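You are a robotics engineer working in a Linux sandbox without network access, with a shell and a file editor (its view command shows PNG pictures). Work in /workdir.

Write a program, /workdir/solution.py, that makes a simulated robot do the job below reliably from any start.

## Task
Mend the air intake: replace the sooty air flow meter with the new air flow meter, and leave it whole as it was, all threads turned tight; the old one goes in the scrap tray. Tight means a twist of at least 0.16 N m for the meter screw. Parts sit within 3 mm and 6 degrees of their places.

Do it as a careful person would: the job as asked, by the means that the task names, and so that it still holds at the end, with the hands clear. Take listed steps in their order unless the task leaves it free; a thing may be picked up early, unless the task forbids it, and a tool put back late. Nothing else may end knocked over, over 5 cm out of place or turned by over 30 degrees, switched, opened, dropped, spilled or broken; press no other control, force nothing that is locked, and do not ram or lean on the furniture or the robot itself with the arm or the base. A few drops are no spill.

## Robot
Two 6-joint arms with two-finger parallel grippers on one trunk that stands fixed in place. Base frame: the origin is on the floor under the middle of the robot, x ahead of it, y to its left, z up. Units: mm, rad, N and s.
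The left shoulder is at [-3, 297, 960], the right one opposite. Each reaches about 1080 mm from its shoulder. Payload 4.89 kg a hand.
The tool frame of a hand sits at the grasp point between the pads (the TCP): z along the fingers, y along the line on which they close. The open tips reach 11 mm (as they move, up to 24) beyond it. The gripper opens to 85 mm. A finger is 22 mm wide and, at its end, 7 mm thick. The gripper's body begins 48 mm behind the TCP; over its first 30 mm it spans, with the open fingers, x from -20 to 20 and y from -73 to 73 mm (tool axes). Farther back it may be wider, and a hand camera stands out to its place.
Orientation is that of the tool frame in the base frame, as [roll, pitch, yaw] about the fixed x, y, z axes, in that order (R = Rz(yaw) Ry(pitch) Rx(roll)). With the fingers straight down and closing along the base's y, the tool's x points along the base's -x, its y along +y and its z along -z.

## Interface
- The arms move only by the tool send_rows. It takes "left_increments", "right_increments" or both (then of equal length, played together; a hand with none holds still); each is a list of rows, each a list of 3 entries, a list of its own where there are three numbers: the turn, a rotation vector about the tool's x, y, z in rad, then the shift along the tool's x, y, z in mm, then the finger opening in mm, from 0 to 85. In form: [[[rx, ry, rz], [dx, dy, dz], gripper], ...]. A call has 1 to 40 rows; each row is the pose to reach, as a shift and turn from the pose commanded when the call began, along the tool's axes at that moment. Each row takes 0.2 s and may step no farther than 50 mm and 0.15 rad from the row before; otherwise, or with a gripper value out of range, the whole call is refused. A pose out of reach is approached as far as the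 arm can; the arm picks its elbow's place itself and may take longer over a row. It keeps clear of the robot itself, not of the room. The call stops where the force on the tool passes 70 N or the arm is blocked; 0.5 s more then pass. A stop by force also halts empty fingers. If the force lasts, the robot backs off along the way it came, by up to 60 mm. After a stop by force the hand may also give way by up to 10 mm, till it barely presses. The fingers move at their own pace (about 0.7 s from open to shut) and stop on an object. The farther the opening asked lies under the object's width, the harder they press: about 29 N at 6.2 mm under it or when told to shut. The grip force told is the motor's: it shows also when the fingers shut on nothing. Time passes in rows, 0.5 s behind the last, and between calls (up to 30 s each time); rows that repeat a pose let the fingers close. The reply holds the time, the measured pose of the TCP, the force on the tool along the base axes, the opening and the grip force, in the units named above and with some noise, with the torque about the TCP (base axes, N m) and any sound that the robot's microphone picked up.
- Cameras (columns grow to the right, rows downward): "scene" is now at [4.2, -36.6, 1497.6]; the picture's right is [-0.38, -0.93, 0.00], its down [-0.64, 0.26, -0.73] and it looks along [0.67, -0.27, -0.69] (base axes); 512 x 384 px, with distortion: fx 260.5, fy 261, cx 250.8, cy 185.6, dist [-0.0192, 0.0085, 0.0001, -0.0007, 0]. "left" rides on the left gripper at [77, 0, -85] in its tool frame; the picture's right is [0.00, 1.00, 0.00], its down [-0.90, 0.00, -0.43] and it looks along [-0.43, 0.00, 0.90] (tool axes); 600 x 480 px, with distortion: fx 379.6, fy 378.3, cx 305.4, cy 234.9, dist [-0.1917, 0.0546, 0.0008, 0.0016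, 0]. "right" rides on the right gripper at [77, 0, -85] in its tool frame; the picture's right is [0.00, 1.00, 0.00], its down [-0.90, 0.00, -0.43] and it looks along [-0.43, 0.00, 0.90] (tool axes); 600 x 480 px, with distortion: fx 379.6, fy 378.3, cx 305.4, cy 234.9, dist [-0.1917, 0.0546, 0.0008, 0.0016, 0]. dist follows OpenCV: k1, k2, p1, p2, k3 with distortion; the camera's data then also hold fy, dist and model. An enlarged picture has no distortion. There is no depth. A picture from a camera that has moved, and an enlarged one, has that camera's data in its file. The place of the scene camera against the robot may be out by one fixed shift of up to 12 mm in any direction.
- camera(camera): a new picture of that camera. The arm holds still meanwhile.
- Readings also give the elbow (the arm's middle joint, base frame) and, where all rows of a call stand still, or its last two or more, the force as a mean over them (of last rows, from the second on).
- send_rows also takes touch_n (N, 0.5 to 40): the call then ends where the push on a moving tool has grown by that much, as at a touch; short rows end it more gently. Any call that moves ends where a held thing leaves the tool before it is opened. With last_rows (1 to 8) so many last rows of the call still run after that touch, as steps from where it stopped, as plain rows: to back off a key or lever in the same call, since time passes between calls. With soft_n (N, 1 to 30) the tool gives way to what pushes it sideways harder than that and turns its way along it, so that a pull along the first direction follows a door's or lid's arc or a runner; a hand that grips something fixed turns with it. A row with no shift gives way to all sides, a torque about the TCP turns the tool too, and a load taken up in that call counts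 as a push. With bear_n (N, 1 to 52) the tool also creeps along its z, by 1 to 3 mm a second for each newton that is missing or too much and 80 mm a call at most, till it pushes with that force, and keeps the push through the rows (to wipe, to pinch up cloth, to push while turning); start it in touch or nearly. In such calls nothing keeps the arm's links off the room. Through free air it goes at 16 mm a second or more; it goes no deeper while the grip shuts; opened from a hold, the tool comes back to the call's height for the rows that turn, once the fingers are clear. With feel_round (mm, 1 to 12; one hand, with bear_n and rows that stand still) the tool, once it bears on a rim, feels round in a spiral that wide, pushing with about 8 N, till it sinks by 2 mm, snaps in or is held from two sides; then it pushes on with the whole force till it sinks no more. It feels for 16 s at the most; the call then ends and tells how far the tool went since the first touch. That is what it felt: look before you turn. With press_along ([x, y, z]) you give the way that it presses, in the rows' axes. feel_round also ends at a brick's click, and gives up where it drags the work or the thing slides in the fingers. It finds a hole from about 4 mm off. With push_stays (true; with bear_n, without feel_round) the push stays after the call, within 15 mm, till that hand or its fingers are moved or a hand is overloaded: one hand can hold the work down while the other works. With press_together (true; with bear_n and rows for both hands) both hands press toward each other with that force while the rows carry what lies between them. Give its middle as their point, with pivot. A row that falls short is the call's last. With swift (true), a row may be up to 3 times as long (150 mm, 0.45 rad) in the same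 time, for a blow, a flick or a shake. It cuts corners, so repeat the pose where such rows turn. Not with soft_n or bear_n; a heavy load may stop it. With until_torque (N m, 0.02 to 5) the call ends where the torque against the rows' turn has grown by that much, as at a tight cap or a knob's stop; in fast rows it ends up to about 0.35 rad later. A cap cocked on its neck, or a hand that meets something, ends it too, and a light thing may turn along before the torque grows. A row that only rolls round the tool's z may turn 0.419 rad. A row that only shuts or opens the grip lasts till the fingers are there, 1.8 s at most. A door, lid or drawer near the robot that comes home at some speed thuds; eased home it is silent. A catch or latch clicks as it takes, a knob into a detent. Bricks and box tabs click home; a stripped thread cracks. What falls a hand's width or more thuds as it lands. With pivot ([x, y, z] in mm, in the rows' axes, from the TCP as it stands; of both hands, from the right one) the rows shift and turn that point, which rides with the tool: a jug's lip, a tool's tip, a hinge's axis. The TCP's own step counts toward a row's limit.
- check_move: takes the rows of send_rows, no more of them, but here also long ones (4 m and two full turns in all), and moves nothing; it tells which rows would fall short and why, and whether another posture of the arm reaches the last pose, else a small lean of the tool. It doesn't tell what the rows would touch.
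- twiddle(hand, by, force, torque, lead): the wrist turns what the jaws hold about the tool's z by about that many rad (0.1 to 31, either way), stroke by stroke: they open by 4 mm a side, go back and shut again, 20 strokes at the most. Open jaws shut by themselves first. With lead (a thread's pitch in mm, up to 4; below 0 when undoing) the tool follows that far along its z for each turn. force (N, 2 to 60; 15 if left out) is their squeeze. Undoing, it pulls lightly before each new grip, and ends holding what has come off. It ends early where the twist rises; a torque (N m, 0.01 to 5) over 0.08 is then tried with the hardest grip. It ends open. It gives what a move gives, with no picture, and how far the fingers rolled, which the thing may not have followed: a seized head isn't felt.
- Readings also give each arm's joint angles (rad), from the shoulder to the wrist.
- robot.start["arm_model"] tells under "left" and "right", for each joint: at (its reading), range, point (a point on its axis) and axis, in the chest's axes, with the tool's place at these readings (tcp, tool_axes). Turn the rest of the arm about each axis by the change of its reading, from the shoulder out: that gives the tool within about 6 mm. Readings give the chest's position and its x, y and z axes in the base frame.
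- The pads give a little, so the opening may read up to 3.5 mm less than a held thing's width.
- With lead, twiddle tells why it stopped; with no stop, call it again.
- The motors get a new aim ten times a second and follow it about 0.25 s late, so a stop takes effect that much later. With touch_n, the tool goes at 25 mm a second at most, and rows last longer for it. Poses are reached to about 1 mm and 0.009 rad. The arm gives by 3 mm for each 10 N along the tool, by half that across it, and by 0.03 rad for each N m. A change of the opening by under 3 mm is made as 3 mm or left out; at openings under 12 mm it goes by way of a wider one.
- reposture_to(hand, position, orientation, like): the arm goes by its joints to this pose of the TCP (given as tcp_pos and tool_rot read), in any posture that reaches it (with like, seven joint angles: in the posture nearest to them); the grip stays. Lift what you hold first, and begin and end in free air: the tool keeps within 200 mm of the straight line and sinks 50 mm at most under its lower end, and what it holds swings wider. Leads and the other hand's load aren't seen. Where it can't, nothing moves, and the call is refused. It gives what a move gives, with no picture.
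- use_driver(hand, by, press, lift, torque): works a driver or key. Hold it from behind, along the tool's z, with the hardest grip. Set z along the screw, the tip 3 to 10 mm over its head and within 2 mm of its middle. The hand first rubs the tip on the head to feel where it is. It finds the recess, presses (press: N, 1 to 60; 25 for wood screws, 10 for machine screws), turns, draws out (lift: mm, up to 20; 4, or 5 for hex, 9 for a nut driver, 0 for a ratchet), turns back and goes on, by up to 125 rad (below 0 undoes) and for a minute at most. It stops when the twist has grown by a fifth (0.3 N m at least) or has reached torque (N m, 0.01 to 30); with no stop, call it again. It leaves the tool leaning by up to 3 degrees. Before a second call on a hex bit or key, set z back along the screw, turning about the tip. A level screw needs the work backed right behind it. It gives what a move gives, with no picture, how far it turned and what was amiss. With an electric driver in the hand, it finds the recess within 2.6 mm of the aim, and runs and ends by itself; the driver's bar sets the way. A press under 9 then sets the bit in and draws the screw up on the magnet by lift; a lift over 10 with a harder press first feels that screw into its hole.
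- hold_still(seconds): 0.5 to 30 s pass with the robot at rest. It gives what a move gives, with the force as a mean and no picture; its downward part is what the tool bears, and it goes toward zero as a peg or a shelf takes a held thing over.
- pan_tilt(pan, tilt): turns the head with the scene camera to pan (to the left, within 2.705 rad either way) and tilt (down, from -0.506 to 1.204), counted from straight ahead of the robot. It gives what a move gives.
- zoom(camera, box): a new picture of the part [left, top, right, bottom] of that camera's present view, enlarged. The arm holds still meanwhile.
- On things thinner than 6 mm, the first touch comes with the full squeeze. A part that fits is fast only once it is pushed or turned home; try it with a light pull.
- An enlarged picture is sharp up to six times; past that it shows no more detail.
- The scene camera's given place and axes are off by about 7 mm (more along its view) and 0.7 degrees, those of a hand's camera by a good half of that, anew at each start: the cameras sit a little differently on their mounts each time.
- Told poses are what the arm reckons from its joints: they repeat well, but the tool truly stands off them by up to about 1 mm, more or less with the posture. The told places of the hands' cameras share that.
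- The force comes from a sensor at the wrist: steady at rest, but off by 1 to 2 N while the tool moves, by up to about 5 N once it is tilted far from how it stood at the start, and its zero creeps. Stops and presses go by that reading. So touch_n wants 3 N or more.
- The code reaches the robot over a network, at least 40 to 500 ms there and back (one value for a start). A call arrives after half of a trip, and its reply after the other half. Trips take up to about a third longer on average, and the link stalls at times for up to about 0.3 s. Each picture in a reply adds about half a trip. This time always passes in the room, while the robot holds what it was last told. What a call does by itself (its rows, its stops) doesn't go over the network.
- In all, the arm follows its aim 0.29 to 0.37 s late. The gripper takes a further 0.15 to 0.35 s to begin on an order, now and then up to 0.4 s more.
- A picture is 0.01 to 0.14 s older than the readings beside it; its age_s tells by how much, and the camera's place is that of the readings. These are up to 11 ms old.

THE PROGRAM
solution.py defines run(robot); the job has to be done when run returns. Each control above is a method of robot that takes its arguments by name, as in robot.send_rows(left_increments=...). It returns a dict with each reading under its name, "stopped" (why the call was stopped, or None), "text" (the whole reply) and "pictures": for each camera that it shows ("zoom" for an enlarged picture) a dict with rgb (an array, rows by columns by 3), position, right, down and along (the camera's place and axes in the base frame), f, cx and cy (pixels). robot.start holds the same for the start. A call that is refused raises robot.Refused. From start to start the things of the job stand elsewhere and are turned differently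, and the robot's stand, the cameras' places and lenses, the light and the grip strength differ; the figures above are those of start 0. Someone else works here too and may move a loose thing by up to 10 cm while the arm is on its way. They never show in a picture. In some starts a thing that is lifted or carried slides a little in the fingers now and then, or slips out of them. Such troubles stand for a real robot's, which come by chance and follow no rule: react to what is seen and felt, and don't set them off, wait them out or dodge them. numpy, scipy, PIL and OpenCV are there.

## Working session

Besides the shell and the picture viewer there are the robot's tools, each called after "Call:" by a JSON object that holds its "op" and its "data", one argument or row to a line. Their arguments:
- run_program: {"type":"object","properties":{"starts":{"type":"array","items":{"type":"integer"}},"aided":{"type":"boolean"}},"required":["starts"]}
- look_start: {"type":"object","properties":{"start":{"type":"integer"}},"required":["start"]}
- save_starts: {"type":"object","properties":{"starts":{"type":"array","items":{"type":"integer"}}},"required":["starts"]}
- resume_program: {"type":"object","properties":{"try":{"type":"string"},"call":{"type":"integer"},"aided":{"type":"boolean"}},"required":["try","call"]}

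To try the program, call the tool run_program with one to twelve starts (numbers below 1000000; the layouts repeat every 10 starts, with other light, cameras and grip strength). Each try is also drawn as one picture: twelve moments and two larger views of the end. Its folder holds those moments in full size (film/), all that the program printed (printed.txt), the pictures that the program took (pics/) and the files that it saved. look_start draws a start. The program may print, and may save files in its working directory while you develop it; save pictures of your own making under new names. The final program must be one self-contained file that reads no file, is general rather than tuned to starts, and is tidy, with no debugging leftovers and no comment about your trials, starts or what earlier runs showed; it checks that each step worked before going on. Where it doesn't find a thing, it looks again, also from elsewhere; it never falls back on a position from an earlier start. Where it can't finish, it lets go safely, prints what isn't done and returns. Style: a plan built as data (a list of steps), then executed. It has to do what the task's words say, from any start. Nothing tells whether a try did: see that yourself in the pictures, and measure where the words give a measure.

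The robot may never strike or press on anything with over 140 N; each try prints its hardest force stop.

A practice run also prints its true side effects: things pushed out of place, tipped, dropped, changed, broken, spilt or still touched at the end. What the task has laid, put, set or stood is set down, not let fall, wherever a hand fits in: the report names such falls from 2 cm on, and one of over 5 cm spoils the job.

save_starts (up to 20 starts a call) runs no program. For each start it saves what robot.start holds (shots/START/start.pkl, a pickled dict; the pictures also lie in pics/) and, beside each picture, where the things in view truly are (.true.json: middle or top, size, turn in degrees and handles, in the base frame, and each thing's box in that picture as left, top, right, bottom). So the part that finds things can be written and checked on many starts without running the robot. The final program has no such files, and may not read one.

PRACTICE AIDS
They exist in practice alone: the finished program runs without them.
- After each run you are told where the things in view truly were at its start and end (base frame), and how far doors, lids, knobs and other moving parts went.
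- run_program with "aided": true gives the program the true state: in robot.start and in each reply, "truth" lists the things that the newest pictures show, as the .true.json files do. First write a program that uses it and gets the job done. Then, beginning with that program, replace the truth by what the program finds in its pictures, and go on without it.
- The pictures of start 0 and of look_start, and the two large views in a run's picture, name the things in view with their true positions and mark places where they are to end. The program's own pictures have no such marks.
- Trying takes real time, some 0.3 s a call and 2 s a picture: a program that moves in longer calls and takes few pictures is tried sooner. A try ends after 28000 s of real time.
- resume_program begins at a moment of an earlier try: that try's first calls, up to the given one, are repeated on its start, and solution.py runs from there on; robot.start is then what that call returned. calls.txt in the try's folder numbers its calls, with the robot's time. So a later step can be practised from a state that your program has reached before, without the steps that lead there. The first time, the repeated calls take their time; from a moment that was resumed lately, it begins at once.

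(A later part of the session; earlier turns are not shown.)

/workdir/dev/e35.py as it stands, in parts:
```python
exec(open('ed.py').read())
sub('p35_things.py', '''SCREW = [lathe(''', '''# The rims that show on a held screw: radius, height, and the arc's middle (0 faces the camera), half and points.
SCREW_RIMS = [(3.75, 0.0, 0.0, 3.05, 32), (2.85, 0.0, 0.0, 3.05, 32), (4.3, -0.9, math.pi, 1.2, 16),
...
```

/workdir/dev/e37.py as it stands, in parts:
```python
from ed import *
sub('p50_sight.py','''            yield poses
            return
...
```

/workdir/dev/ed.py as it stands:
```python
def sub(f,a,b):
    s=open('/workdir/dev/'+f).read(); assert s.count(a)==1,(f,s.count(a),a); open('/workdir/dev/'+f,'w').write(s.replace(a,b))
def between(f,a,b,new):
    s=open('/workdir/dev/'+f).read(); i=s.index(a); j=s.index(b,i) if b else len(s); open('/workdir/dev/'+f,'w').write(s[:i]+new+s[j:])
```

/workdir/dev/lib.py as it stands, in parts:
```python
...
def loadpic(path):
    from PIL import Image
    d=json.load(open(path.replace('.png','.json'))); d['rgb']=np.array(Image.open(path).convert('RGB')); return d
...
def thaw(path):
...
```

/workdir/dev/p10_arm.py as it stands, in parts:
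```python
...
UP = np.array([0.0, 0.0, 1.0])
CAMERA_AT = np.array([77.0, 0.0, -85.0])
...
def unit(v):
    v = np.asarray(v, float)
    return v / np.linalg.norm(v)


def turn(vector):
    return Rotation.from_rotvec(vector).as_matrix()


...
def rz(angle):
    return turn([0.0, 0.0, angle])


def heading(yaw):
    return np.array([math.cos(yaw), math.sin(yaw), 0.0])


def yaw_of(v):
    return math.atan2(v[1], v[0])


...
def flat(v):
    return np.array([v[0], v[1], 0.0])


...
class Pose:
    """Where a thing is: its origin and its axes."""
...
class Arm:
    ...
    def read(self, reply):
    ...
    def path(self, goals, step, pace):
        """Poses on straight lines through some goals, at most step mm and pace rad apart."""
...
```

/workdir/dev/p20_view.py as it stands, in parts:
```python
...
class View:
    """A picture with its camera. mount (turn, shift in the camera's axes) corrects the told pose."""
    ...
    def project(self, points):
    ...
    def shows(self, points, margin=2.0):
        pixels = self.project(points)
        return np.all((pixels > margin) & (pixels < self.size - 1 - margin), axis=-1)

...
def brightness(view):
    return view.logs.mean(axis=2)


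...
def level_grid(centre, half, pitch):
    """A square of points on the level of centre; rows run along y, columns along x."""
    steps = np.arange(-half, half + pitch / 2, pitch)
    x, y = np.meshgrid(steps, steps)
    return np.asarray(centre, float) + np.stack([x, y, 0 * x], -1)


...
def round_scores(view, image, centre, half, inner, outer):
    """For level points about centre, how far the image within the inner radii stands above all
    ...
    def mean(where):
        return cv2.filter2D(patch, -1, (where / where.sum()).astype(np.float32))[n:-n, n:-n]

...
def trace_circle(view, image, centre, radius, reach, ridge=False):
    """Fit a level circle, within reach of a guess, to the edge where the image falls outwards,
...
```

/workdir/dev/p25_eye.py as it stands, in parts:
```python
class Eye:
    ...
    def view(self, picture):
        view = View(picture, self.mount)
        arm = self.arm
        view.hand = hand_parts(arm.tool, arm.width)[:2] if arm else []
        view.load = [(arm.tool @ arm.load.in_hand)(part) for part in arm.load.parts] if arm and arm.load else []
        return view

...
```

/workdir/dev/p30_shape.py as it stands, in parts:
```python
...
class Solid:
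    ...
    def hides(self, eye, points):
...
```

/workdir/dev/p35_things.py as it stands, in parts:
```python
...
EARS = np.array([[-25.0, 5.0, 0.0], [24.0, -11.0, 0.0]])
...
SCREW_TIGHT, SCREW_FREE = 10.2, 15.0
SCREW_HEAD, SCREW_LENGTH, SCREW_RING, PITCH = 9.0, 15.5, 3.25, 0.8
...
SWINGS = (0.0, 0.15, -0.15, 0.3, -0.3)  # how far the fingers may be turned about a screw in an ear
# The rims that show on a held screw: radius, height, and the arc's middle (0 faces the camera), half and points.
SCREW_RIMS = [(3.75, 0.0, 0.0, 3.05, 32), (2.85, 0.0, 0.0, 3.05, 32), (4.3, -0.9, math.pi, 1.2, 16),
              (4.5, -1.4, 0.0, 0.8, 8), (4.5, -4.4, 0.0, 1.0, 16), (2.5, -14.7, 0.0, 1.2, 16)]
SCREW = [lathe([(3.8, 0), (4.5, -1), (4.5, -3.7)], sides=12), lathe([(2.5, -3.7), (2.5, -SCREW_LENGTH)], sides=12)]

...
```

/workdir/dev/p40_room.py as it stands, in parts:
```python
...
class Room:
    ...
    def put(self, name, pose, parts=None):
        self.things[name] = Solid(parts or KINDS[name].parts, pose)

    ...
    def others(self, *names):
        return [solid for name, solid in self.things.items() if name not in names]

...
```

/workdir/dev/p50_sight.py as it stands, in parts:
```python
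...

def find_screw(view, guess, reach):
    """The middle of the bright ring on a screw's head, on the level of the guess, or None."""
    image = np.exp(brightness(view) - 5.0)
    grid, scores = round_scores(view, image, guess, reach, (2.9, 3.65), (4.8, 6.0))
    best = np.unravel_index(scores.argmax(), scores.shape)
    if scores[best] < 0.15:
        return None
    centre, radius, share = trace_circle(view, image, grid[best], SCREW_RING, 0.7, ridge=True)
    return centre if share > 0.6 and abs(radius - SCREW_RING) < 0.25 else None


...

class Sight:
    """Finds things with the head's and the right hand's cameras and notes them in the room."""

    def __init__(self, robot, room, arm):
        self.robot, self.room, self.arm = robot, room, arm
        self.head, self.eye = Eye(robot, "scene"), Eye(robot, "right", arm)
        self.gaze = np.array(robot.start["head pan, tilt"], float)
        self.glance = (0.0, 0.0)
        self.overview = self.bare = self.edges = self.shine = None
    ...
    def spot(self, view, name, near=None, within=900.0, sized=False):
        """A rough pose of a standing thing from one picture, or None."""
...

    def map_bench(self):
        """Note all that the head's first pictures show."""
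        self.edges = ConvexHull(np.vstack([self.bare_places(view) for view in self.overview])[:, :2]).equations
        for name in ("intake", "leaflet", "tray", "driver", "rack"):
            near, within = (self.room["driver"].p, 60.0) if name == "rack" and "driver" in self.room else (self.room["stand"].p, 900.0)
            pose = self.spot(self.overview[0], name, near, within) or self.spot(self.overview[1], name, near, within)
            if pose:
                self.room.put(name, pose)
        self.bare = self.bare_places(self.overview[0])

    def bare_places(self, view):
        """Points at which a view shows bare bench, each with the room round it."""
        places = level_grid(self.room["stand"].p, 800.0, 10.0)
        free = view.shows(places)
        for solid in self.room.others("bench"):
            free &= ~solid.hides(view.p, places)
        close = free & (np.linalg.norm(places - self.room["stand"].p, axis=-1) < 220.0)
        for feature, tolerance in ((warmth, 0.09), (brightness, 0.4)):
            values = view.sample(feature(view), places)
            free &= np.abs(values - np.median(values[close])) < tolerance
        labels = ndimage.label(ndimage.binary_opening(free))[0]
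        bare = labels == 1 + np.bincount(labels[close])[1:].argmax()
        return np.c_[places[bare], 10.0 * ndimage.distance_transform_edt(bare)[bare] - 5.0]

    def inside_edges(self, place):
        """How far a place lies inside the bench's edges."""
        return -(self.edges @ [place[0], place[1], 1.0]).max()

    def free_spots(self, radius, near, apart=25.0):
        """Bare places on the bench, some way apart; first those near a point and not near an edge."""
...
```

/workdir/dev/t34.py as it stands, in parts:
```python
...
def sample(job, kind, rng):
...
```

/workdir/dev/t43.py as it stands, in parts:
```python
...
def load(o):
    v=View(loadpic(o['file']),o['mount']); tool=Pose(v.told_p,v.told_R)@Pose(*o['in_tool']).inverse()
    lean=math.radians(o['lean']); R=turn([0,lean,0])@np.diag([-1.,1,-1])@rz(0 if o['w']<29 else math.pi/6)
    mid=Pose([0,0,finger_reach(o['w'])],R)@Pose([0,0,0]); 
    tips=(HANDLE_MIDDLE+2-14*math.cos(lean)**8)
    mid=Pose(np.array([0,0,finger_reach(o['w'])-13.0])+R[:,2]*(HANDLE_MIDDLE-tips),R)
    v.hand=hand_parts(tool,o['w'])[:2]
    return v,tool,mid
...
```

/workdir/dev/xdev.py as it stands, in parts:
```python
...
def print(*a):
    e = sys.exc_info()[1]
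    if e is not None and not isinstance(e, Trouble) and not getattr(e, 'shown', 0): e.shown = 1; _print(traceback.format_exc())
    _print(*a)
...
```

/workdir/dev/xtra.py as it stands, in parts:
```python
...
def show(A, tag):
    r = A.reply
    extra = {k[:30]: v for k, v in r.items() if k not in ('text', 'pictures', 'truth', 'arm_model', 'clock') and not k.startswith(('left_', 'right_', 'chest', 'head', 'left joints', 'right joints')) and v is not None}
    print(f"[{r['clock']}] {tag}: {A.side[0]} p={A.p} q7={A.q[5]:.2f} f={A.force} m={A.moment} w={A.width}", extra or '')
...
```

View /workdir/pics/m.png

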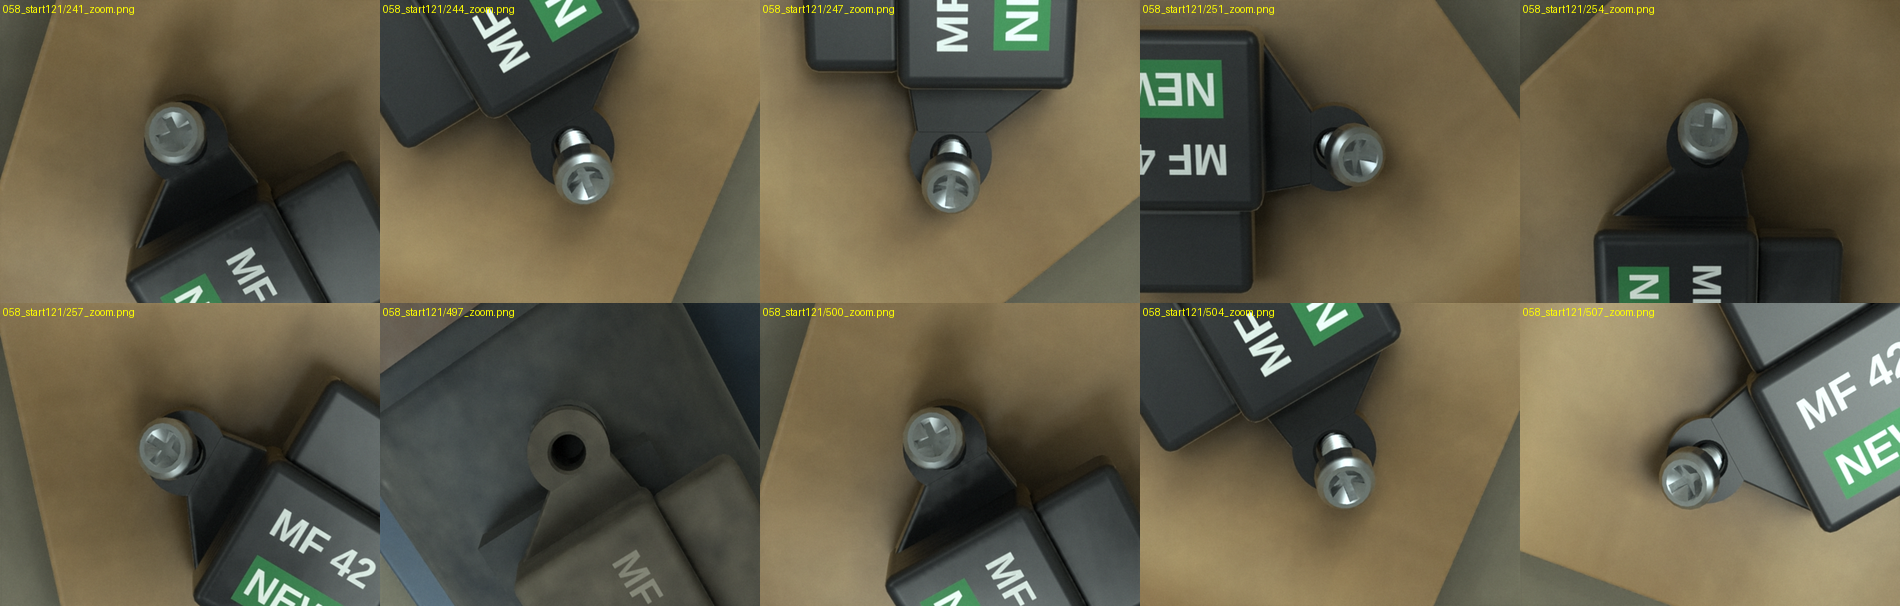

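```bash
cd /workdir/dev; cat p20_view.py; grep -n "def tour" -A40 p40_room.py
```

```text
# ---------------------------------------------------------------- pictures

class View:
    """A picture with its camera. mount (turn, shift in the camera's axes) corrects the told pose."""

    def __init__(self, picture, mount):
        self.rgb = np.ascontiguousarray(picture["rgb"]).astype(np.uint8)
        self.told_p = np.array(picture["position"], float)
        axes = np.array([picture["right"], picture["down"], picture["along"]], float).T
        self.told_R = Rotation.from_matrix(axes).as_matrix()
        self.focal = np.array([picture["f"], picture.get("fy", picture["f"])], float)
        self.centre = np.array([picture["cx"], picture["cy"]], float)
        dist = picture.get("dist")
        self.dist = np.zeros(5) if dist is None else np.array(dist, float)
        self.size = np.array(self.rgb.shape[1::-1], float)
        self.remount(mount)

    def remount(self, mount):
        self.p = self.told_p + self.told_R @ mount[3:]
        self.R = self.told_R @ turn(mount[:3])

    def project(self, points):
        local = (np.asarray(points, float) - self.p) @ self.R
        depth = np.maximum(local[..., 2], 1.0)
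        x, y = local[..., 0] / depth, local[..., 1] / depth
        if self.dist.any():
            k1, k2, p1, p2, k3 = self.dist
            r2 = np.minimum(x * x + y * y, 2.5)
            gain = 1 + r2 * (k1 + r2 * (k2 + r2 * k3))
            x, y = (x * gain + 2 * p1 * x * y + p2 * (r2 + 2 * x * x),
                    y * gain + p1 * (r2 + 2 * y * y) + 2 * p2 * x * y)
        return np.stack([x, y], -1) * self.focal + self.centre

    def rays(self, pixels):
        pixels = np.asarray(pixels, float)
        xy = (pixels.reshape(-1, 2) - self.centre) / self.focal
        if self.dist.any():
            xy = cv2.undistortPoints(xy[:, None], np.eye(3), self.dist)[:, 0]
        rays = np.c_[xy, np.ones(len(xy))] @ self.R.T
        return (rays / np.linalg.norm(rays, axis=1, keepdims=True)).reshape(pixels.shape[:-1] + (3,))

    def on_level(self, pixels, z):
        rays = self.rays(pixels)
        return self.p + rays * ((z - self.p[2]) / np.minimum(rays[..., 2], -1e-3))[..., None]

    def scale(self, point):
        """Pixels for each mm at that point."""
        return self.focal[0] / max((np.asarray(point) - self.p) @ self.R[:, 2], 1.0)

    def shows(self, points, margin=2.0):
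        pixels = self.project(points)
        return np.all((pixels > margin) & (pixels < self.size - 1 - margin), axis=-1)

    def sample(self, image, points):
        """Values of an image of this view at a 2-D array of points in the room."""
        pixels = self.project(points).astype(np.float32)
        return cv2.remap(image, pixels, None, cv2.INTER_LINEAR, borderMode=cv2.BORDER_REPLICATE)

    def logs(self):
        """Logarithms of red, green and blue, so that steps count alike in light and shadow."""
        return np.log(cv2.GaussianBlur(self.rgb.astype(np.float32), (0, 0), 0.9) + 8.0)


def brightness(view):
    return view.logs.mean(axis=2)


def darkness(view):
    return -brightness(view)


def whiteness(view):
    return view.logs.min(axis=2)


def warmth(view):
    return view.logs[..., 0] - view.logs[..., 2]


def redness(view):
    return view.logs[..., 0] - view.logs[..., 1]


def greenness(view):
    return view.logs[..., 1] - (view.logs[..., 0] + view.logs[..., 2]) / 2


def blackness(view):
    """High on dark, colourless things; the bench stays low even where it lies in shadow."""
    return 5.0 - brightness(view) - 2.0 * warmth(view)


def greyness(view):
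    """Like blackness, but high on black things even where they shine."""
    return darkness(view) - 4.0 * warmth(view)


def drabness(view):
    """High on dark, dull things, also against the red tray."""
    return darkness(view) - 2.0 * redness(view)


def level_grid(centre, half, pitch):
    """A square of points on the level of centre; rows run along y, columns along x."""
    steps = np.arange(-half, half + pitch / 2, pitch)
    x, y = np.meshgrid(steps, steps)
    return np.asarray(centre, float) + np.stack([x, y, 0 * x], -1)


def meet(sightings):
    """The point nearest to the rays (view, pixel), and how far the worst ray misses it."""
    A, b, parts = np.zeros((3, 3)), np.zeros(3), []
    for view, pixel in sightings:
        ray = view.rays(pixel)
        across = np.eye(3) - np.outer(ray, ray)
        A, b = A + across, b + across @ view.p
        parts.append((across, view.p))
    point = np.linalg.lstsq(A, b, rcond=None)[0]
    return point, max(np.linalg.norm(across @ (point - p)) for across, p in parts)


def round_scores(view, image, centre, half, inner, outer):
    """For level points about centre, how far the image within the inner radii stands above all
    four quarters of the band between the outer radii. Returns the points and their scores."""
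    pitch = inner[1] / 10
    n = math.ceil(outer[1] / pitch)
    grid = level_grid(centre, half + n * pitch, pitch)
    patch = view.sample(image, grid)
    y, x = np.mgrid[-n:n + 1, -n:n + 1] * pitch
    r = np.hypot(x, y)

    def mean(where):
        return cv2.filter2D(patch, -1, (where / where.sum()).astype(np.float32))[n:-n, n:-n]

    band = (r >= outer[0]) & (r <= outer[1])
    quarters = [mean(band & side) for side in (x > abs(y), x < -abs(y), y > abs(x), y < -abs(x))]
    scores = mean((r >= inner[0]) & (r <= inner[1])) - (np.max(quarters, axis=0) + np.mean(quarters, axis=0)) / 2
    grid = grid[n:-n, n:-n]
    return grid, np.where(view.shows(grid), scores, -1.0)


def trace_circle(view, image, centre, radius, reach, ridge=False):
    """Fit a level circle, within reach of a guess, to the edge where the image falls outwards,
    or to its ridge. Returns its centre, its radius and the share of the rim that lies on it."""
    angles = np.linspace(0, 2 * math.pi, 72, endpoint=False)
    spokes = np.stack([np.cos(angles), np.sin(angles), 0 * angles], -1)
    centre, share = np.array(centre, float), 0.0
    for span in (reach, max(reach / 2.5, 0.5)):
        steps = radius + np.linspace(-span, span, 41)
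        values = view.sample(image, centre + spokes[:, None] * steps[None, :, None])
        values = ndimage.gaussian_filter1d(values, 1.0, axis=1)
        peaks = values - values.min(axis=1, keepdims=True) if ridge else -np.gradient(values, axis=1)
        weight = np.clip(peaks - 0.6 * peaks.max(axis=1, keepdims=True), 0, None) + 1e-12
        weight *= np.abs(np.arange(41) - peaks.argmax(axis=1)[:, None]) <= 10
        rim = spokes[:, :2] * ((weight * steps).sum(axis=1) / weight.sum(axis=1))[:, None]
        tolerance = max(0.08, 0.5 / view.scale(centre))
        fit = least_squares(lambda x: np.linalg.norm(rim - x[:2], axis=1) - x[2], [0.0, 0.0, radius],
                            loss="cauchy", f_scale=tolerance)
        centre, radius = centre + [fit.x[0], fit.x[1], 0.0], fit.x[2]
        share = np.mean(np.abs(fit.fun) < 2 * tolerance)
    return centre, radius, share


def find_hole(view, guess, radius, reach, contrast=0.3):
    """The middle of a dark round hole on the level of the guess, or None."""
    image = darkness(view)
    grid, scores = round_scores(view, image, guess, reach, (0, 0.9 * radius), (1.1 * radius, 1.4 * radius))
    best = np.unravel_index(scores.argmax(), scores.shape)
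    if scores[best] < contrast:
        return None
    centre, found, share = trace_circle(view, image, grid[best], radius, 0.25 * radius)
    return centre if share > 0.6 and abs(found / radius - 1) < 0.12 else None


def fit_mount(sightings, marks, apart):
    """The camera's error on its mount and the places of two level marks, that far apart, from
    sightings (view, number of the mark, pixel). Also returns the misses in mm."""
    spread = np.array([0.005] * 3 + [2.5] * 3)

    def misses(x):
        a, b = places = x[6:].reshape(2, 3)
        out = [0.1 * x[:6] / spread, [3 * (np.linalg.norm(a - b) - apart), 3 * (a[2] - b[2])]]
        for view, k, pixel in sightings:
            view.remount(x[:6])
            out.append((view.project(places[k]) - pixel) / view.scale(places[k]))
        return np.concatenate(out)

    fit = least_squares(misses, np.r_[np.zeros(6), np.ravel(marks)], x_scale=np.r_[spread, np.ones(6)])
    return fit.x[:6], fit.x[6:].reshape(2, 3), np.abs(misses(fit.x)[8:])
172:    def tour(self, arm, target, distance, pitch, count, upright=False, skip=(), first=None):
173-        """Takes the hand's camera round a point, and yields at each of so many stops. The pitch
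174-        is in degrees; first is the ray along which to look first, if any."""
175-        stances, visited = list(self.stances(arm, target, distance, math.radians(pitch), upright, skip)), []
176-        for _ in range(7):
177-            for stance in self.spread(arm, stances, visited, count, first):
178-                way = self.way_to(arm, stance.tool)
179-                if way and arm.arrives(way, within=20.0):
180-                    visited.append(stance)
181-                    yield
182-                else:
183-                    stances = [other._replace(cost=other.cost + 0.4 * (abs(other.swing - stance.swing) < 0.6))
184-                               for other in stances]
```

```bash
cd /workdir; cat > dev/t70.py <<'EOF'
exec(open('/workdir/dev/lib.py').read())
import re,os
D=[]
for run in sorted(glob.glob('/workdir/runs/05[168]_*')+glob.glob('/workdir/runs/046_*')):
    name=run.split('/')[-1]
    if not os.path.exists(run+'/state3.pkl'): continue
    job=thaw(name+'/state3.pkl'); mount=job.sight.eye.mount
    calls=[(int(l.split()[0]),l.split()[3]) for l in open(run+'/calls.txt') if l.split()[0].isdigit()]
    shots=[n for n,nm in calls if nm in('zoom','camera')]
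    files=[f for f in sorted(glob.glob(run+'/pics/*.png'),key=lambda f:int(f.split('/')[-1].split('_')[0])) if '/000_' not in f]
    if len(shots)!=len(files): print('mismatch',name); continue
    prev=0
    for l in open(run+'/printed.txt'):
        m=re.match(r'\[\s*(\d+)',l)
        if not m: continue
        n=int(m.group(1))
        q=re.search(r'see_loose_screw \[P\(\[([^\]]*)\] y(\S+) t\S+\), (\d)\] -> (None|\[[^\]]*\])',l)
        if q:
            meter=Pose(np.array(q.group(1).split(),float),rz(math.radians(float(q.group(2))))); k=int(q.group(3))
            res=None if q.group(4)=='None' else np.array(q.group(4)[1:-1].split(),float)
            fs=[f for s,f in zip(shots,files) if prev<s<=n and 'zoom' in f]
            D.append((name,n,fs,mount,meter(EARS[k]+SCREW_FREE*UP),res))
        if 'stop:' not in l and 'check_move' not in l: prev=n
pickle.dump(D,open('/workdir/dev/screws.pkl','wb'))
print(len(D),sum(len(d[2]) for d in D),collections.Counter((len(d[2]),d[5] is not None) for d in D))
EOF
python3 dev/t70.py
```

```text
397 631 Counter({(1, True): 317, (6, False): 32, (2, True): 28, (3, True): 15, (4, True): 4, (5, True): 1})
```

```bash
cd /workdir; cat > dev/t71.py <<'EOF'
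exec(open('/workdir/dev/lib.py').read())
D=pickle.load(open('/workdir/dev/screws.pkl','rb'))
def rim_find(view, guess, reach, rims):
    yaw=yaw_of(view.p-guess)
    spokes = [(heading(yaw + middle + angle), radius, z) for radius, z, middle, half, count in rims for angle in np.linspace(-half, half, count)]
    points = np.array([radius * spoke + z * UP for spoke, radius, z in spokes])
    ahead = points + 0.1 * np.cross(UP, [spoke for spoke, _, _ in spokes])
    grid=level_grid(guess,reach,0.15).reshape(-1,1,3)
    points,ahead=points+grid,ahead+grid
    along = view.project(ahead) - view.project(points)
    x, y = np.moveaxis(along / np.linalg.norm(along, axis=-1, keepdims=True), -1, 0)
    image = cv2.GaussianBlur(brightness(view), (0, 0), 1.0)
    dx, dy = (view.sample(cv2.Sobel(image, cv2.CV_32F, k, 1 - k), points) for k in (1, 0))
    scores = np.tanh((np.abs(dx * y - dy * x) - np.abs(dx * x + dy * y)) / 0.14).mean(axis=1)
    return grid[scores.argmax(),0],scores.max()
A=SCREW_RIMS[:-1]
B=[(3.75, 0.0, 0.0, 3.05, 24), (2.85, 0.0, 0.0, 3.05, 24), (4.5, -1.3, math.pi, 1.5, 24),(4.5, -4.2, 0.0, 1.5, 24)]
out=[]
import random; random.seed(0)
sel=[d for d in D if len(d[2])>1]+random.sample([d for d in D if len(d[2])==1],60)
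for name,n,fs,mount,guess,res in sel:
    for i,f in enumerate(fs):
        v=View(loadpic(f),mount)
        ring=find_screw(v,guess,4.0)
        r=[rim_find(v,guess,4.0,R) for R in (A,B)]
        out.append((name,n,i,f,guess,res,ring,r))
pickle.dump(out,open('/workdir/dev/screws_out.pkl','wb'))
for j in (0,1):
    print('model',j)
    for tag,cond in (('ring seen',lambda o:o[6] is not None),('ring missed, present',lambda o:o[6] is None and o[5] is not None)):
        S=[o for o in out if cond(o)]
        sc=np.array([o[7][j][1] for o in S]); e=np.array([np.linalg.norm(flat(o[7][j][0]-(o[6] if o[6] is not None else o[5]))) for o in S])
        print(tag,len(S),'score pct',np.percentile(sc,[0,5,25,50,95]),'err pct',np.percentile(e,[50,75,95,100]))
for key in sorted({o[:2] for o in out if o[5] is None}):
    print(key,[ (round(float(o[7][0][1]),2),round(float(o[7][1][1]),2)) for o in out if o[:2]==key])
EOF
time python3 dev/t71.py
```

```text
model 0
ring seen 111 score pct [0.652 0.783 0.842 0.886 0.953] err pct [0.141 0.196 0.292 1.012]
ring missed, present 72 score pct [0.544 0.622 0.692 0.742 0.864] err pct [0.319 0.433 0.966 1.42 ]
model 1
ring seen 111 score pct [0.648 0.785 0.836 0.878 0.964] err pct [0.106 0.155 0.268 0.531]
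ring missed, present 72 score pct [0.578 0.674 0.74  0.793 0.895] err pct [0.299 0.419 0.938 1.098]
('051_start117', 280) [(0.43, 0.39), (0.3, 0.28), (0.44, 0.42), (0.32, 0.32), (0.39, 0.36), (0.43, 0.42)]
('051_start117', 307) [(0.47, 0.42), (0.4, 0.35), (0.51, 0.48), (0.4, 0.39), (0.47, 0.41), (0.48, 0.42)]
('051_start117', 325) [(0.46, 0.41), (0.39, 0.36), (0.53, 0.48), (0.4, 0.36), (0.45, 0.41), (0.45, 0.42)]
('051_start117', 343) [(0.46, 0.43), (0.36, 0.37), (0.45, 0.4), (0.29, 0.3), (0.39, 0.35), (0.42, 0.39)]
('051_start117', 369) [(0.49, 0.42), (0.38, 0.33), (0.5, 0.45), (0.4, 0.39), (0.47, 0.41), (0.46, 0.44)]
('051_start117', 387) [(0.47, 0.42), (0.41, 0.35), (0.5, 0.48), (0.39, 0.37), (0.49, 0.41), (0.49, 0.43)]
('051_start117', 405) [(0.44, 0.4), (0.33, 0.31), (0.44, 0.4), (0.31, 0.36), (0.37, 0.36), (0.43, 0.43)]
('051_start117', 431) [(0.49, 0.42), (0.39, 0.37), (0.51, 0.46), (0.39, 0.38), (0.48, 0.4), (0.46, 0.44)]
('051_start117', 449) [(0.47, 0.41), (0.39, 0.36), (0.5, 0.47), (0.39, 0.4), (0.47, 0.41), (0.48, 0.42)]
('051_start117', 467) [(0.45, 0.41), (0.35, 0.36), (0.44, 0.41), (0.28, 0.31), (0.38, 0.37), (0.42, 0.39)]
('056_start220', 414) [(0.36, 0.35), (0.43, 0.4), (0.46, 0.4), (0.4, 0.35), (0.39, 0.34), (0.47, 0.42)]
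('056_start220', 441) [(0.51, 0.48), (0.47, 0.42), (0.43, 0.38), (0.43, 0.39), (0.52, 0.45), (0.49, 0.42)]
('056_start220', 459) [(0.52, 0.46), (0.47, 0.44), (0.4, 0.4), (0.43, 0.4), (0.52, 0.44), (0.51, 0.45)]
('056_start220', 477) [(0.47, 0.4), (0.42, 0.4), (0.38, 0.36), (0.4, 0.35), (0.45, 0.4), (0.52, 0.5)]
('056_start220', 503) [(0.5, 0.46), (0.48, 0.42), (0.4, 0.38), (0.45, 0.39), (0.5, 0.42), (0.46, 0.42)]
('056_start220', 521) [(0.53, 0.47), (0.47, 0.43), (0.4, 0.37), (0.45, 0.39), (0.49, 0.45), (0.49, 0.42)]
('056_start220', 539) [(0.43, 0.39), (0.41, 0.42), (0.51, 0.52), (0.45, 0.4), (0.41, 0.35), (0.4, 0.35)]
('056_start220', 565) [(0.55, 0.49), (0.48, 0.42), (0.42, 0.39), (0.42, 0.38), (0.48, 0.44), (0.5, 0.45)]
('056_start220', 583) [(0.52, 0.48), (0.49, 0.45), (0.39, 0.38), (0.43, 0.4), (0.5, 0.43), (0.51, 0.47)]
('056_start220', 601) [(0.44, 0.4), (0.41, 0.4), (0.46, 0.4), (0.41, 0.34), (0.35, 0.37), (0.47, 0.43)]
('058_start121', 222) [(0.65, 0.73), (0.57, 0.65), (0.64, 0.63), (0.63, 0.65), (0.67, 0.73), (0.67, 0.64)]
('058_start121', 249) [(0.5, 0.45), (0.4, 0.37), (0.42, 0.4), (0.4, 0.37), (0.51, 0.44), (0.47, 0.42)]
('058_start121', 267) [(0.48, 0.44), (0.4, 0.37), (0.43, 0.38), (0.4, 0.37), (0.5, 0.45), (0.49, 0.43)]
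('058_start121', 285) [(0.67, 0.69), (0.57, 0.66), (0.65, 0.61), (0.61, 0.65), (0.66, 0.74), (0.63, 0.62)]
('058_start121', 311) [(0.48, 0.45), (0.4, 0.37), (0.41, 0.41), (0.41, 0.37), (0.5, 0.45), (0.47, 0.42)]
('058_start121', 329) [(0.52, 0.45), (0.4, 0.37), (0.43, 0.4), (0.41, 0.38), (0.5, 0.45), (0.5, 0.44)]
('058_start121', 347) [(0.64, 0.7), (0.57, 0.65), (0.64, 0.63), (0.64, 0.69), (0.67, 0.74), (0.64, 0.67)]
('058_start121', 373) [(0.48, 0.47), (0.39, 0.37), (0.42, 0.39), (0.4, 0.38), (0.5, 0.45), (0.5, 0.45)]
('058_start121', 391) [(0.5, 0.44), (0.41, 0.36), (0.42, 0.41), (0.4, 0.38), (0.52, 0.44), (0.51, 0.45)]
('058_start121', 409) [(0.65, 0.73), (0.54, 0.64), (0.65, 0.61), (0.63, 0.66), (0.68, 0.75), (0.62, 0.61)]
('058_start121', 435) [(0.51, 0.46), (0.4, 0.35), (0.43, 0.39), (0.41, 0.38), (0.51, 0.45), (0.48, 0.43)]
('058_start121', 453) [(0.48, 0.45), (0.39, 0.35), (0.43, 0.41), (0.41, 0.38), (0.5, 0.44), (0.5, 0.46)]
real	0m50.067s
user	0m43.968s
sys	0m6.480s
```

```bash
cd /workdir; cat > dev/t72.py <<'EOF'
exec(open('/workdir/dev/lib.py').read())
D={d[:2]:d for d in pickle.load(open('/workdir/dev/screws.pkl','rb'))}
out=pickle.load(open('/workdir/dev/screws_out.pkl','rb'))
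G=collections.defaultdict(list)
for name,n,i,f,guess,res,ring,r in out:
    v=View(loadpic(f),D[name,n][3])
    image = np.exp(brightness(v) - 5.0)
    grid, scores = round_scores(v, image, guess, 4.0, (2.9, 3.65), (4.8, 6.0))
    best = np.unravel_index(scores.argmax(), scores.shape)
    present = res is not None or (name=='058_start121' and n in (222,285,347,409))
    G['ring' if ring is not None else 'dull' if present else 'none'].append((scores[best],np.linalg.norm(grid[best]-r[1][0]),r[1][1]))
for k,v in G.items():
    v=np.array(v); print(k,len(v)); print(np.percentile(v,[0,2,10,50,90,98,100],axis=0).T)
EOF
python3 dev/t72.py
```

```text
dull 95
[[0.096 0.122 0.261 0.345 0.486 0.531 0.562]
 [0.035 0.068 0.122 0.334 0.707 0.996 1.221]
 [0.578 0.609 0.643 0.757 0.854 0.903 0.911]]
ring 111
[[0.172 0.227 0.34  0.605 0.861 0.936 1.007]
 [0.021 0.043 0.057 0.17  0.286 0.419 0.538]
 [0.648 0.752 0.802 0.878 0.951 0.974 0.985]]
none 168
[[-0.06  -0.044 -0.003  0.037  0.082  0.094  0.1  ]
 [ 0.282  2.09   3.008  7.015  8.033  8.618  8.912]
 [ 0.279  0.313  0.355  0.406  0.455  0.481  0.516]]
```

```bash
cd /workdir/dev; mkdir -p old6; cp p[0-9][0-9]_*.py old6/; cat > e38.py <<'EOF'
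from ed import *
between('p50_sight.py','def find_screw(','class Sight:','''def rim_scores(view, rims, yaw, placed):
    """How well a screw's rims lie along a picture's edges, for each of the ways in which they are placed."""
    spokes = [(heading(yaw + middle + angle), radius, z)
              for radius, z, middle, half, count in rims for angle in np.linspace(-half, half, count)]
    points = np.array([radius * spoke + z * UP for spoke, radius, z in spokes])
    points, ahead = placed(points), placed(points + 0.1 * np.cross(UP, [spoke for spoke, _, _ in spokes]))
    along = view.project(ahead) - view.project(points)
    x, y = np.moveaxis(along / np.linalg.norm(along, axis=-1, keepdims=True), -1, 0)
    image = cv2.GaussianBlur(brightness(view), (0, 0), 1.0)
    dx, dy = (view.sample(cv2.Sobel(image, cv2.CV_32F, k, 1 - k), points) for k in (1, 0))
    return np.tanh((np.abs(dx * y - dy * x) - np.abs(dx * x + dy * y)) / 0.14).mean(axis=1)


def find_screw(view, guess, reach):
    """The middle of a screw's head on the level of the guess, by its shining ring or else its rims; or None."""
    image = np.exp(brightness(view) - 5.0)
    grid, scores = round_scores(view, image, guess, reach, (2.9, 3.65), (4.8, 6.0))
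    best = np.unravel_index(scores.argmax(), scores.shape)
    if scores[best] < 0.15:
        return None
    centre, radius, share = trace_circle(view, image, grid[best], SCREW_RING, 0.7, ridge=True)
    if share > 0.6 and abs(radius - SCREW_RING) < 0.25:
        return centre
    places = level_grid(grid[best], 1.5, 0.1).reshape(-1, 1, 3)
    scores = rim_scores(view, TOP_RIMS, yaw_of(view.p - guess), lambda points: points + places)
    return places[scores.argmax(), 0] if scores.max() > 0.6 else None


def match_screw(view, tool, noted):
    """How a screw has tipped and shifted from its noted pose in the tool's frame: the turn and the
    shift at which its rims lie best along the picture's edges, and how well they do."""
    closing = np.array([0.0, 1.0, 0.0])
    tries = np.array(list(itertools.product(np.radians(np.arange(-24, 25, 2)), np.arange(-6, 6, 0.15), np.linspace(-0.5, 0.5, 5))))
    turns, shifts = np.outer(tries[:, 0], closing), tries[:, 1:] @ [np.cross(closing, unit(noted.p - CAMERA_AT)), closing]
    axes, origins = (turn(turns) @ noted.R).transpose(0, 2, 1), (noted.p + shifts)[:, None]
    scores = rim_scores(view, HELD_RIMS, yaw_of(noted.R[0]), lambda points: tool(points @ axes + origins))
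    return turns[scores.argmax()], shifts[scores.argmax()], scores.max()


''')
sub('p35_things.py','''# The rims that show on a held screw: radius, height, and the arc's middle (0 faces the camera), half and points.
SCREW_RIMS = [(3.75, 0.0, 0.0, 3.05, 32), (2.85, 0.0, 0.0, 3.05, 32), (4.3, -0.9, math.pi, 1.2, 16),
              (4.5, -1.4, 0.0, 0.8, 8), (4.5, -4.4, 0.0, 1.0, 16), (2.5, -14.7, 0.0, 1.2, 16)]
''','''# The rims that show on a screw: radius, height, and the arc's middle (0 faces the camera), half and points.
TOP_RIMS = [(3.75, 0.0, 0.0, 3.05, 24), (2.85, 0.0, 0.0, 3.05, 24), (4.5, -1.3, math.pi, 1.5, 24), (4.5, -4.2, 0.0, 1.5, 24)]
HELD_RIMS = [(3.75, 0.0, 0.0, 3.05, 32), (2.85, 0.0, 0.0, 3.05, 32), (4.3, -0.9, math.pi, 1.2, 16),
             (4.5, -1.4, 0.0, 0.8, 8), (4.5, -4.4, 0.0, 1.0, 16), (2.5, -14.7, 0.0, 1.2, 16)]
''')
between('p50_sight.py','    def map_bench(self):','    def inside_edges(','''    def map_bench(self):
        """Note all that the head's first pictures show."""
        self.edges = ConvexHull(self.bare_places()[:, :2]).equations
        for name in ("intake", "leaflet", "tray", "driver", "rack"):
            near, within = (self.room["driver"].p, 60.0) if name == "rack" and "driver" in self.room else (self.room["stand"].p, 900.0)
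            pose = self.spot(self.overview[0], name, near, within) or self.spot(self.overview[1], name, near, within)
            if pose:
                self.room.put(name, pose)
        self.bare = self.bare_places()

    def shows_bare(self, view, places):
        """At which places of a grid round the stand a view shows bare bench."""
        free = view.shows(places)
        for solid in self.room.others("bench"):
            free &= ~solid.hides(view.p, places)
        close = free & (np.linalg.norm(places - self.room["stand"].p, axis=-1) < 220.0)
        for feature, tolerance in ((warmth, 0.09), (brightness, 0.4)):
            values = view.sample(feature(view), places)
            free &= np.abs(values - np.median(values[close])) < tolerance
        labels = ndimage.label(ndimage.binary_opening(free))[0]
        return labels == 1 + np.bincount(labels[close])[1:].argmax()

    def bare_places(self):
        """Points at which the head's first pictures show bare bench, each with the room round it."""
        places, (near, wide) = level_grid(self.room["stand"].p, 800.0, 10.0), self.overview
        bare = self.shows_bare(near, places) | self.shows_bare(wide, places) & ~near.shows(places)
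        return np.c_[places[bare], 10.0 * ndimage.distance_transform_edt(bare)[bare] - 5.0]

''')
EOF
python3 e38.py; cat p40_room.py; grep -n "free_spots" p*.py
```

```text
# ---------------------------------------------------------------- keeping clear of things

def hand_balls(opening):
    """Groups of balls (x, y, z, radius) in the tool's axes that cover fingers, links, body and camera."""
    half = min(opening, 85.0) / 2
    tip = finger_reach(2 * half)
    fingers = [[(x, s * (half + y), tip - z, 0) for x in (-11, 0, 11) for y in (0, 7.5) for z in (0, 10, 20, 30)]
               + [(0, s * (half + 13), tip - 44, 13), (0, s * (half + 15), tip - 62, 15)] for s in (-1, 1)]
    links = [np.linspace((0, s * (half + 21), tip - 50, 11), (0, s * (53 + 0.18 * half), -62 - 0.58 * half, 11), 4) for s in (-1, 1)]
    body = [(0, y, -68, 21) for y in (-half - 5, -20, 0, 20, half + 5)] + [(0, 0, -110, 40), (0, 0, -150, 42)]
    others = [body, [(82, 0, -97, 27), (50, 0, -120, 25)], [(0, 0, -195, 42), (0, 0, -245, 50)]]
    return [np.array(group, float) for group in fingers + links + others]


def round_balls(balls):
    """A convex part round some balls."""
    ways = np.array([w for w in itertools.product((-1, 0, 1), repeat=3) if any(w)], float)
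    ways /= np.linalg.norm(ways, axis=1, keepdims=True)
    return (balls[:, None, :3] + balls[:, None, 3:] * ways).reshape(-1, 3)


def hand_parts(tool, opening):
    return [tool(round_balls(group)) for group in hand_balls(opening)]


def arm_balls(arm, q):
    """Balls in the room that cover an arm's wrist and forearm."""
    joints = arm.chain.forward(q)[2]
    line = np.vstack([np.linspace(joints[4], joints[3], 3), np.linspace(joints[3], joints[2], 6)[1:]])
    return np.c_[line, np.full(len(line), 52.0)]


Stance = collections.namedtuple("Stance", "tool ray cost swing")


class Room:
    """The things whose places are known, and ways for the arms between them."""

    def __init__(self):
        self.things, self.failures = {}, []

    def __getitem__(self, name):
        return self.things[name].pose

    def __contains__(self, name):
        return name in self.things

    def put(self, name, pose, parts=None):
        self.things[name] = Solid(parts or KINDS[name].parts, pose)

    def put_arm(self, arm):
        balls = arm_balls(arm, arm.q)
        parts = hand_parts(arm.tool, arm.width) + [round_balls(balls[:3]), round_balls(balls[2:])]
        self.put(arm.side + " arm", Pose(np.zeros(3)), parts)

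    def failures_near(self, tool):
        """How often an arm has failed to get to a tool pose much like this one."""
        return sum(np.linalg.norm(tool.p - other.p) < 100.0 and np.trace(tool.R.T @ other.R) > 2.95 for other in self.failures)

    def remove(self, name):
        self.things.pop(name, None)

    def others(self, *names):
        return [solid for name, solid in self.things.items() if name not in names]

    def gap(self, balls, skip=()):
        return min([(solid.distance(balls[:, :3]) - balls[:, 3]).min() for solid in self.others(*skip)] + [200.0])

    def hand_gap(self, tool, opening, skip=()):
        balls = np.vstack(hand_balls(opening))
        return self.gap(np.c_[tool(balls[:, :3]), balls[:, 3]], skip)

    def clearance(self, arm, tool, opening=None, skip=(), q=None, loaded=True):
        """The least gap that an arm and its load keep at a pose; -inf if it is out of reach."""
        gap = self.hand_gap(tool, max(arm.opening, arm.width) if opening is None else opening, skip)
        if loaded and arm.load:
            points = (tool @ arm.load.in_hand)(arm.load.points)
            gap = min(gap, self.gap(np.c_[points, np.zeros(len(points))], skip))
        if gap < -5.0:
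            return gap
        q = arm.chain.posture(tool) if q is None else q
        return -math.inf if q is None else min(gap, self.gap(arm_balls(arm, q), skip))

    def passes(self, arm, goals, least):
        """Whether an arm gets through some poses on straight lines, keeping that clear."""
        start, q = arm.aim, arm.q
        for goal in goals:
            along, angle = arm.chain.line(start, q, goal)
            n = max(1, math.ceil(max(np.linalg.norm(goal.p - start.p) / 18.0, angle / 0.15)))
            for k in range(1, n + 1):
                q = arm.chain.solve(along(k / n), q)
                if not arm.chain.allows(q, 0.01) or self.clearance(arm, along(k / n), q=q) < least:
                    return False
            start = goal
        return True

    def ways(self, arm, goal):
        """Ways to a pose, the simplest first: straight, over the top, or by way of the arm's front."""
        def raised(tool, height):
            tool = Pose(at_height(tool.p, max(height, tool.p[2])), tool.R)
            for _ in range(10):
                if arm.chain.posture(tool) is not None:
                    break
                tool = tool.moved(15.0 * unit(flat(arm.base - tool.p)))
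            return tool

        yield [goal]
        level = self["bench"].p[2] if "bench" in self else arm.aim.p[2] - 200.0
        for upright in (False, True):
            for height in level + np.array([150.0, 200.0, 260.0, 320.0]):
                way = [raised(arm.aim, height), raised(goal, height), goal]
                if upright:
                    middle = flat(way[0].p + way[1].p) / 2 - arm.base
                    near = arm.base + min(np.linalg.norm(middle), 680.0) * unit(middle)
                    way.insert(1, Pose(at_height(near, height), facing(yaw_of(middle))))
                yield way

    def way_to(self, arm, goal):
        """A way through free air to a pose, or None."""
        ends = min(self.clearance(arm, arm.aim, q=arm.q), self.clearance(arm, goal))
        for least in (18.0, 8.0) if ends > -math.inf else ():
            for way in self.ways(arm, goal):
                if self.passes(arm, way, min(least, ends - 1.0)):
                    objection = arm.objection(way)
                    if objection is None or "no clear posture" in objection:
                        return None if objection else way
        return None

    def travel(self, arm, goal, opening=None):
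        """Take an arm to a pose through free air."""
        if opening is not None and abs(opening - arm.opening) > 0.5:
            arm.opening = float(opening)
        way = self.way_to(arm, goal)
        if way is None or not arm.arrives(way):
            self.failures.append(goal)
            raise Trouble(f"the {arm.side} arm finds no way to {np.round(goal.p)}")

    def stances(self, arm, target, distance, pitch, upright, skip):
        """Tool poses from which the hand's camera sees a point, about pitch away from straight down."""
        outward = yaw_of(target - arm.base)
        screens = [solid for solid in self.others(*skip) if solid.distance(target[None])[0] > 3.0]
        for swing, more, farther in itertools.product(np.radians(np.arange(-150, 151, 30)), (0.0, 0.25, 0.5), (0.0, 50.0)):
            ray = math.sin(pitch + more) * heading(outward + swing) - math.cos(pitch + more) * UP
            axes = facing(outward + swing, more if upright else pitch + more - math.radians(14))
            camera = target - (distance + farther) * ray
            if not any(solid.hides(camera, target[None])[0] for solid in screens):
                cost = (1.5 if upright else 0.7) * more + farther / 400 + 0.01 * abs(swing)
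                yield Stance(Pose(camera - axes @ CAMERA_AT, axes), ray, cost, swing)

    def spread(self, arm, stances, visited, count, first):
        """Takes clear stances out of a list, as unlike each other and those visited as may be."""
        def worth(stance):
            if visited + chosen:
                return min(np.linalg.norm(stance.ray - other.ray) for other in visited + chosen) - 1.5 * stance.cost
            if first is not None:
                return -stance.cost - np.linalg.norm(stance.ray - first)
            return -stance.cost - 0.05 * abs(abs(stance.swing) - math.pi / 2)

        chosen = []
        while stances and len(visited + chosen) < count:
            stance = stances.pop(max(range(len(stances)), key=lambda k: worth(stances[k])))
            if self.clearance(arm, stance.tool) > 18.0:
                chosen.append(stance)
        if first is None and chosen:
            chosen.sort(key=lambda stance: stance.swing)
            if np.trace(arm.aim.R.T @ chosen[-1].tool.R) > np.trace(arm.aim.R.T @ chosen[0].tool.R):
                chosen.reverse()
        return chosen

    def tour(self, arm, target, distance, pitch, count, upright=False, skip=(), first=None):
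        """Takes the hand's camera round a point, and yields at each of so many stops. The pitch
        is in degrees; first is the ray along which to look first, if any."""
        stances, visited = list(self.stances(arm, target, distance, math.radians(pitch), upright, skip)), []
        for _ in range(7):
            for stance in self.spread(arm, stances, visited, count, first):
                way = self.way_to(arm, stance.tool)
                if way and arm.arrives(way, within=20.0):
                    visited.append(stance)
                    yield
                else:
                    stances = [other._replace(cost=other.cost + 0.4 * (abs(other.swing - stance.swing) < 0.6))
                               for other in stances]
p50_sight.py:149:    def free_spots(self, radius, near, apart=25.0):
p50_sight.py:365:        for centre in self.free_spots(30.0, last.p, 230.0):
p60_job.py:181:        for spot in self.sight.free_spots(45.0 if is_driver else 70.0, (self.depot.p + stand) / 2 if self.depot else stand)[:20]:
p60_job.py:203:        spots = self.sight.free_spots(80.0, stand + 160.0 * unit(flat(base - stand)))[:12:4]
p60_job.py:275:            for spot in self.sight.free_spots(70.0, arm.tool.p)[:1]:
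p62_driver.py:9:        for spot in [s for s in self.sight.free_spots(70.0, aside) if np.linalg.norm(s - stand) > 215.0][:12]:
```

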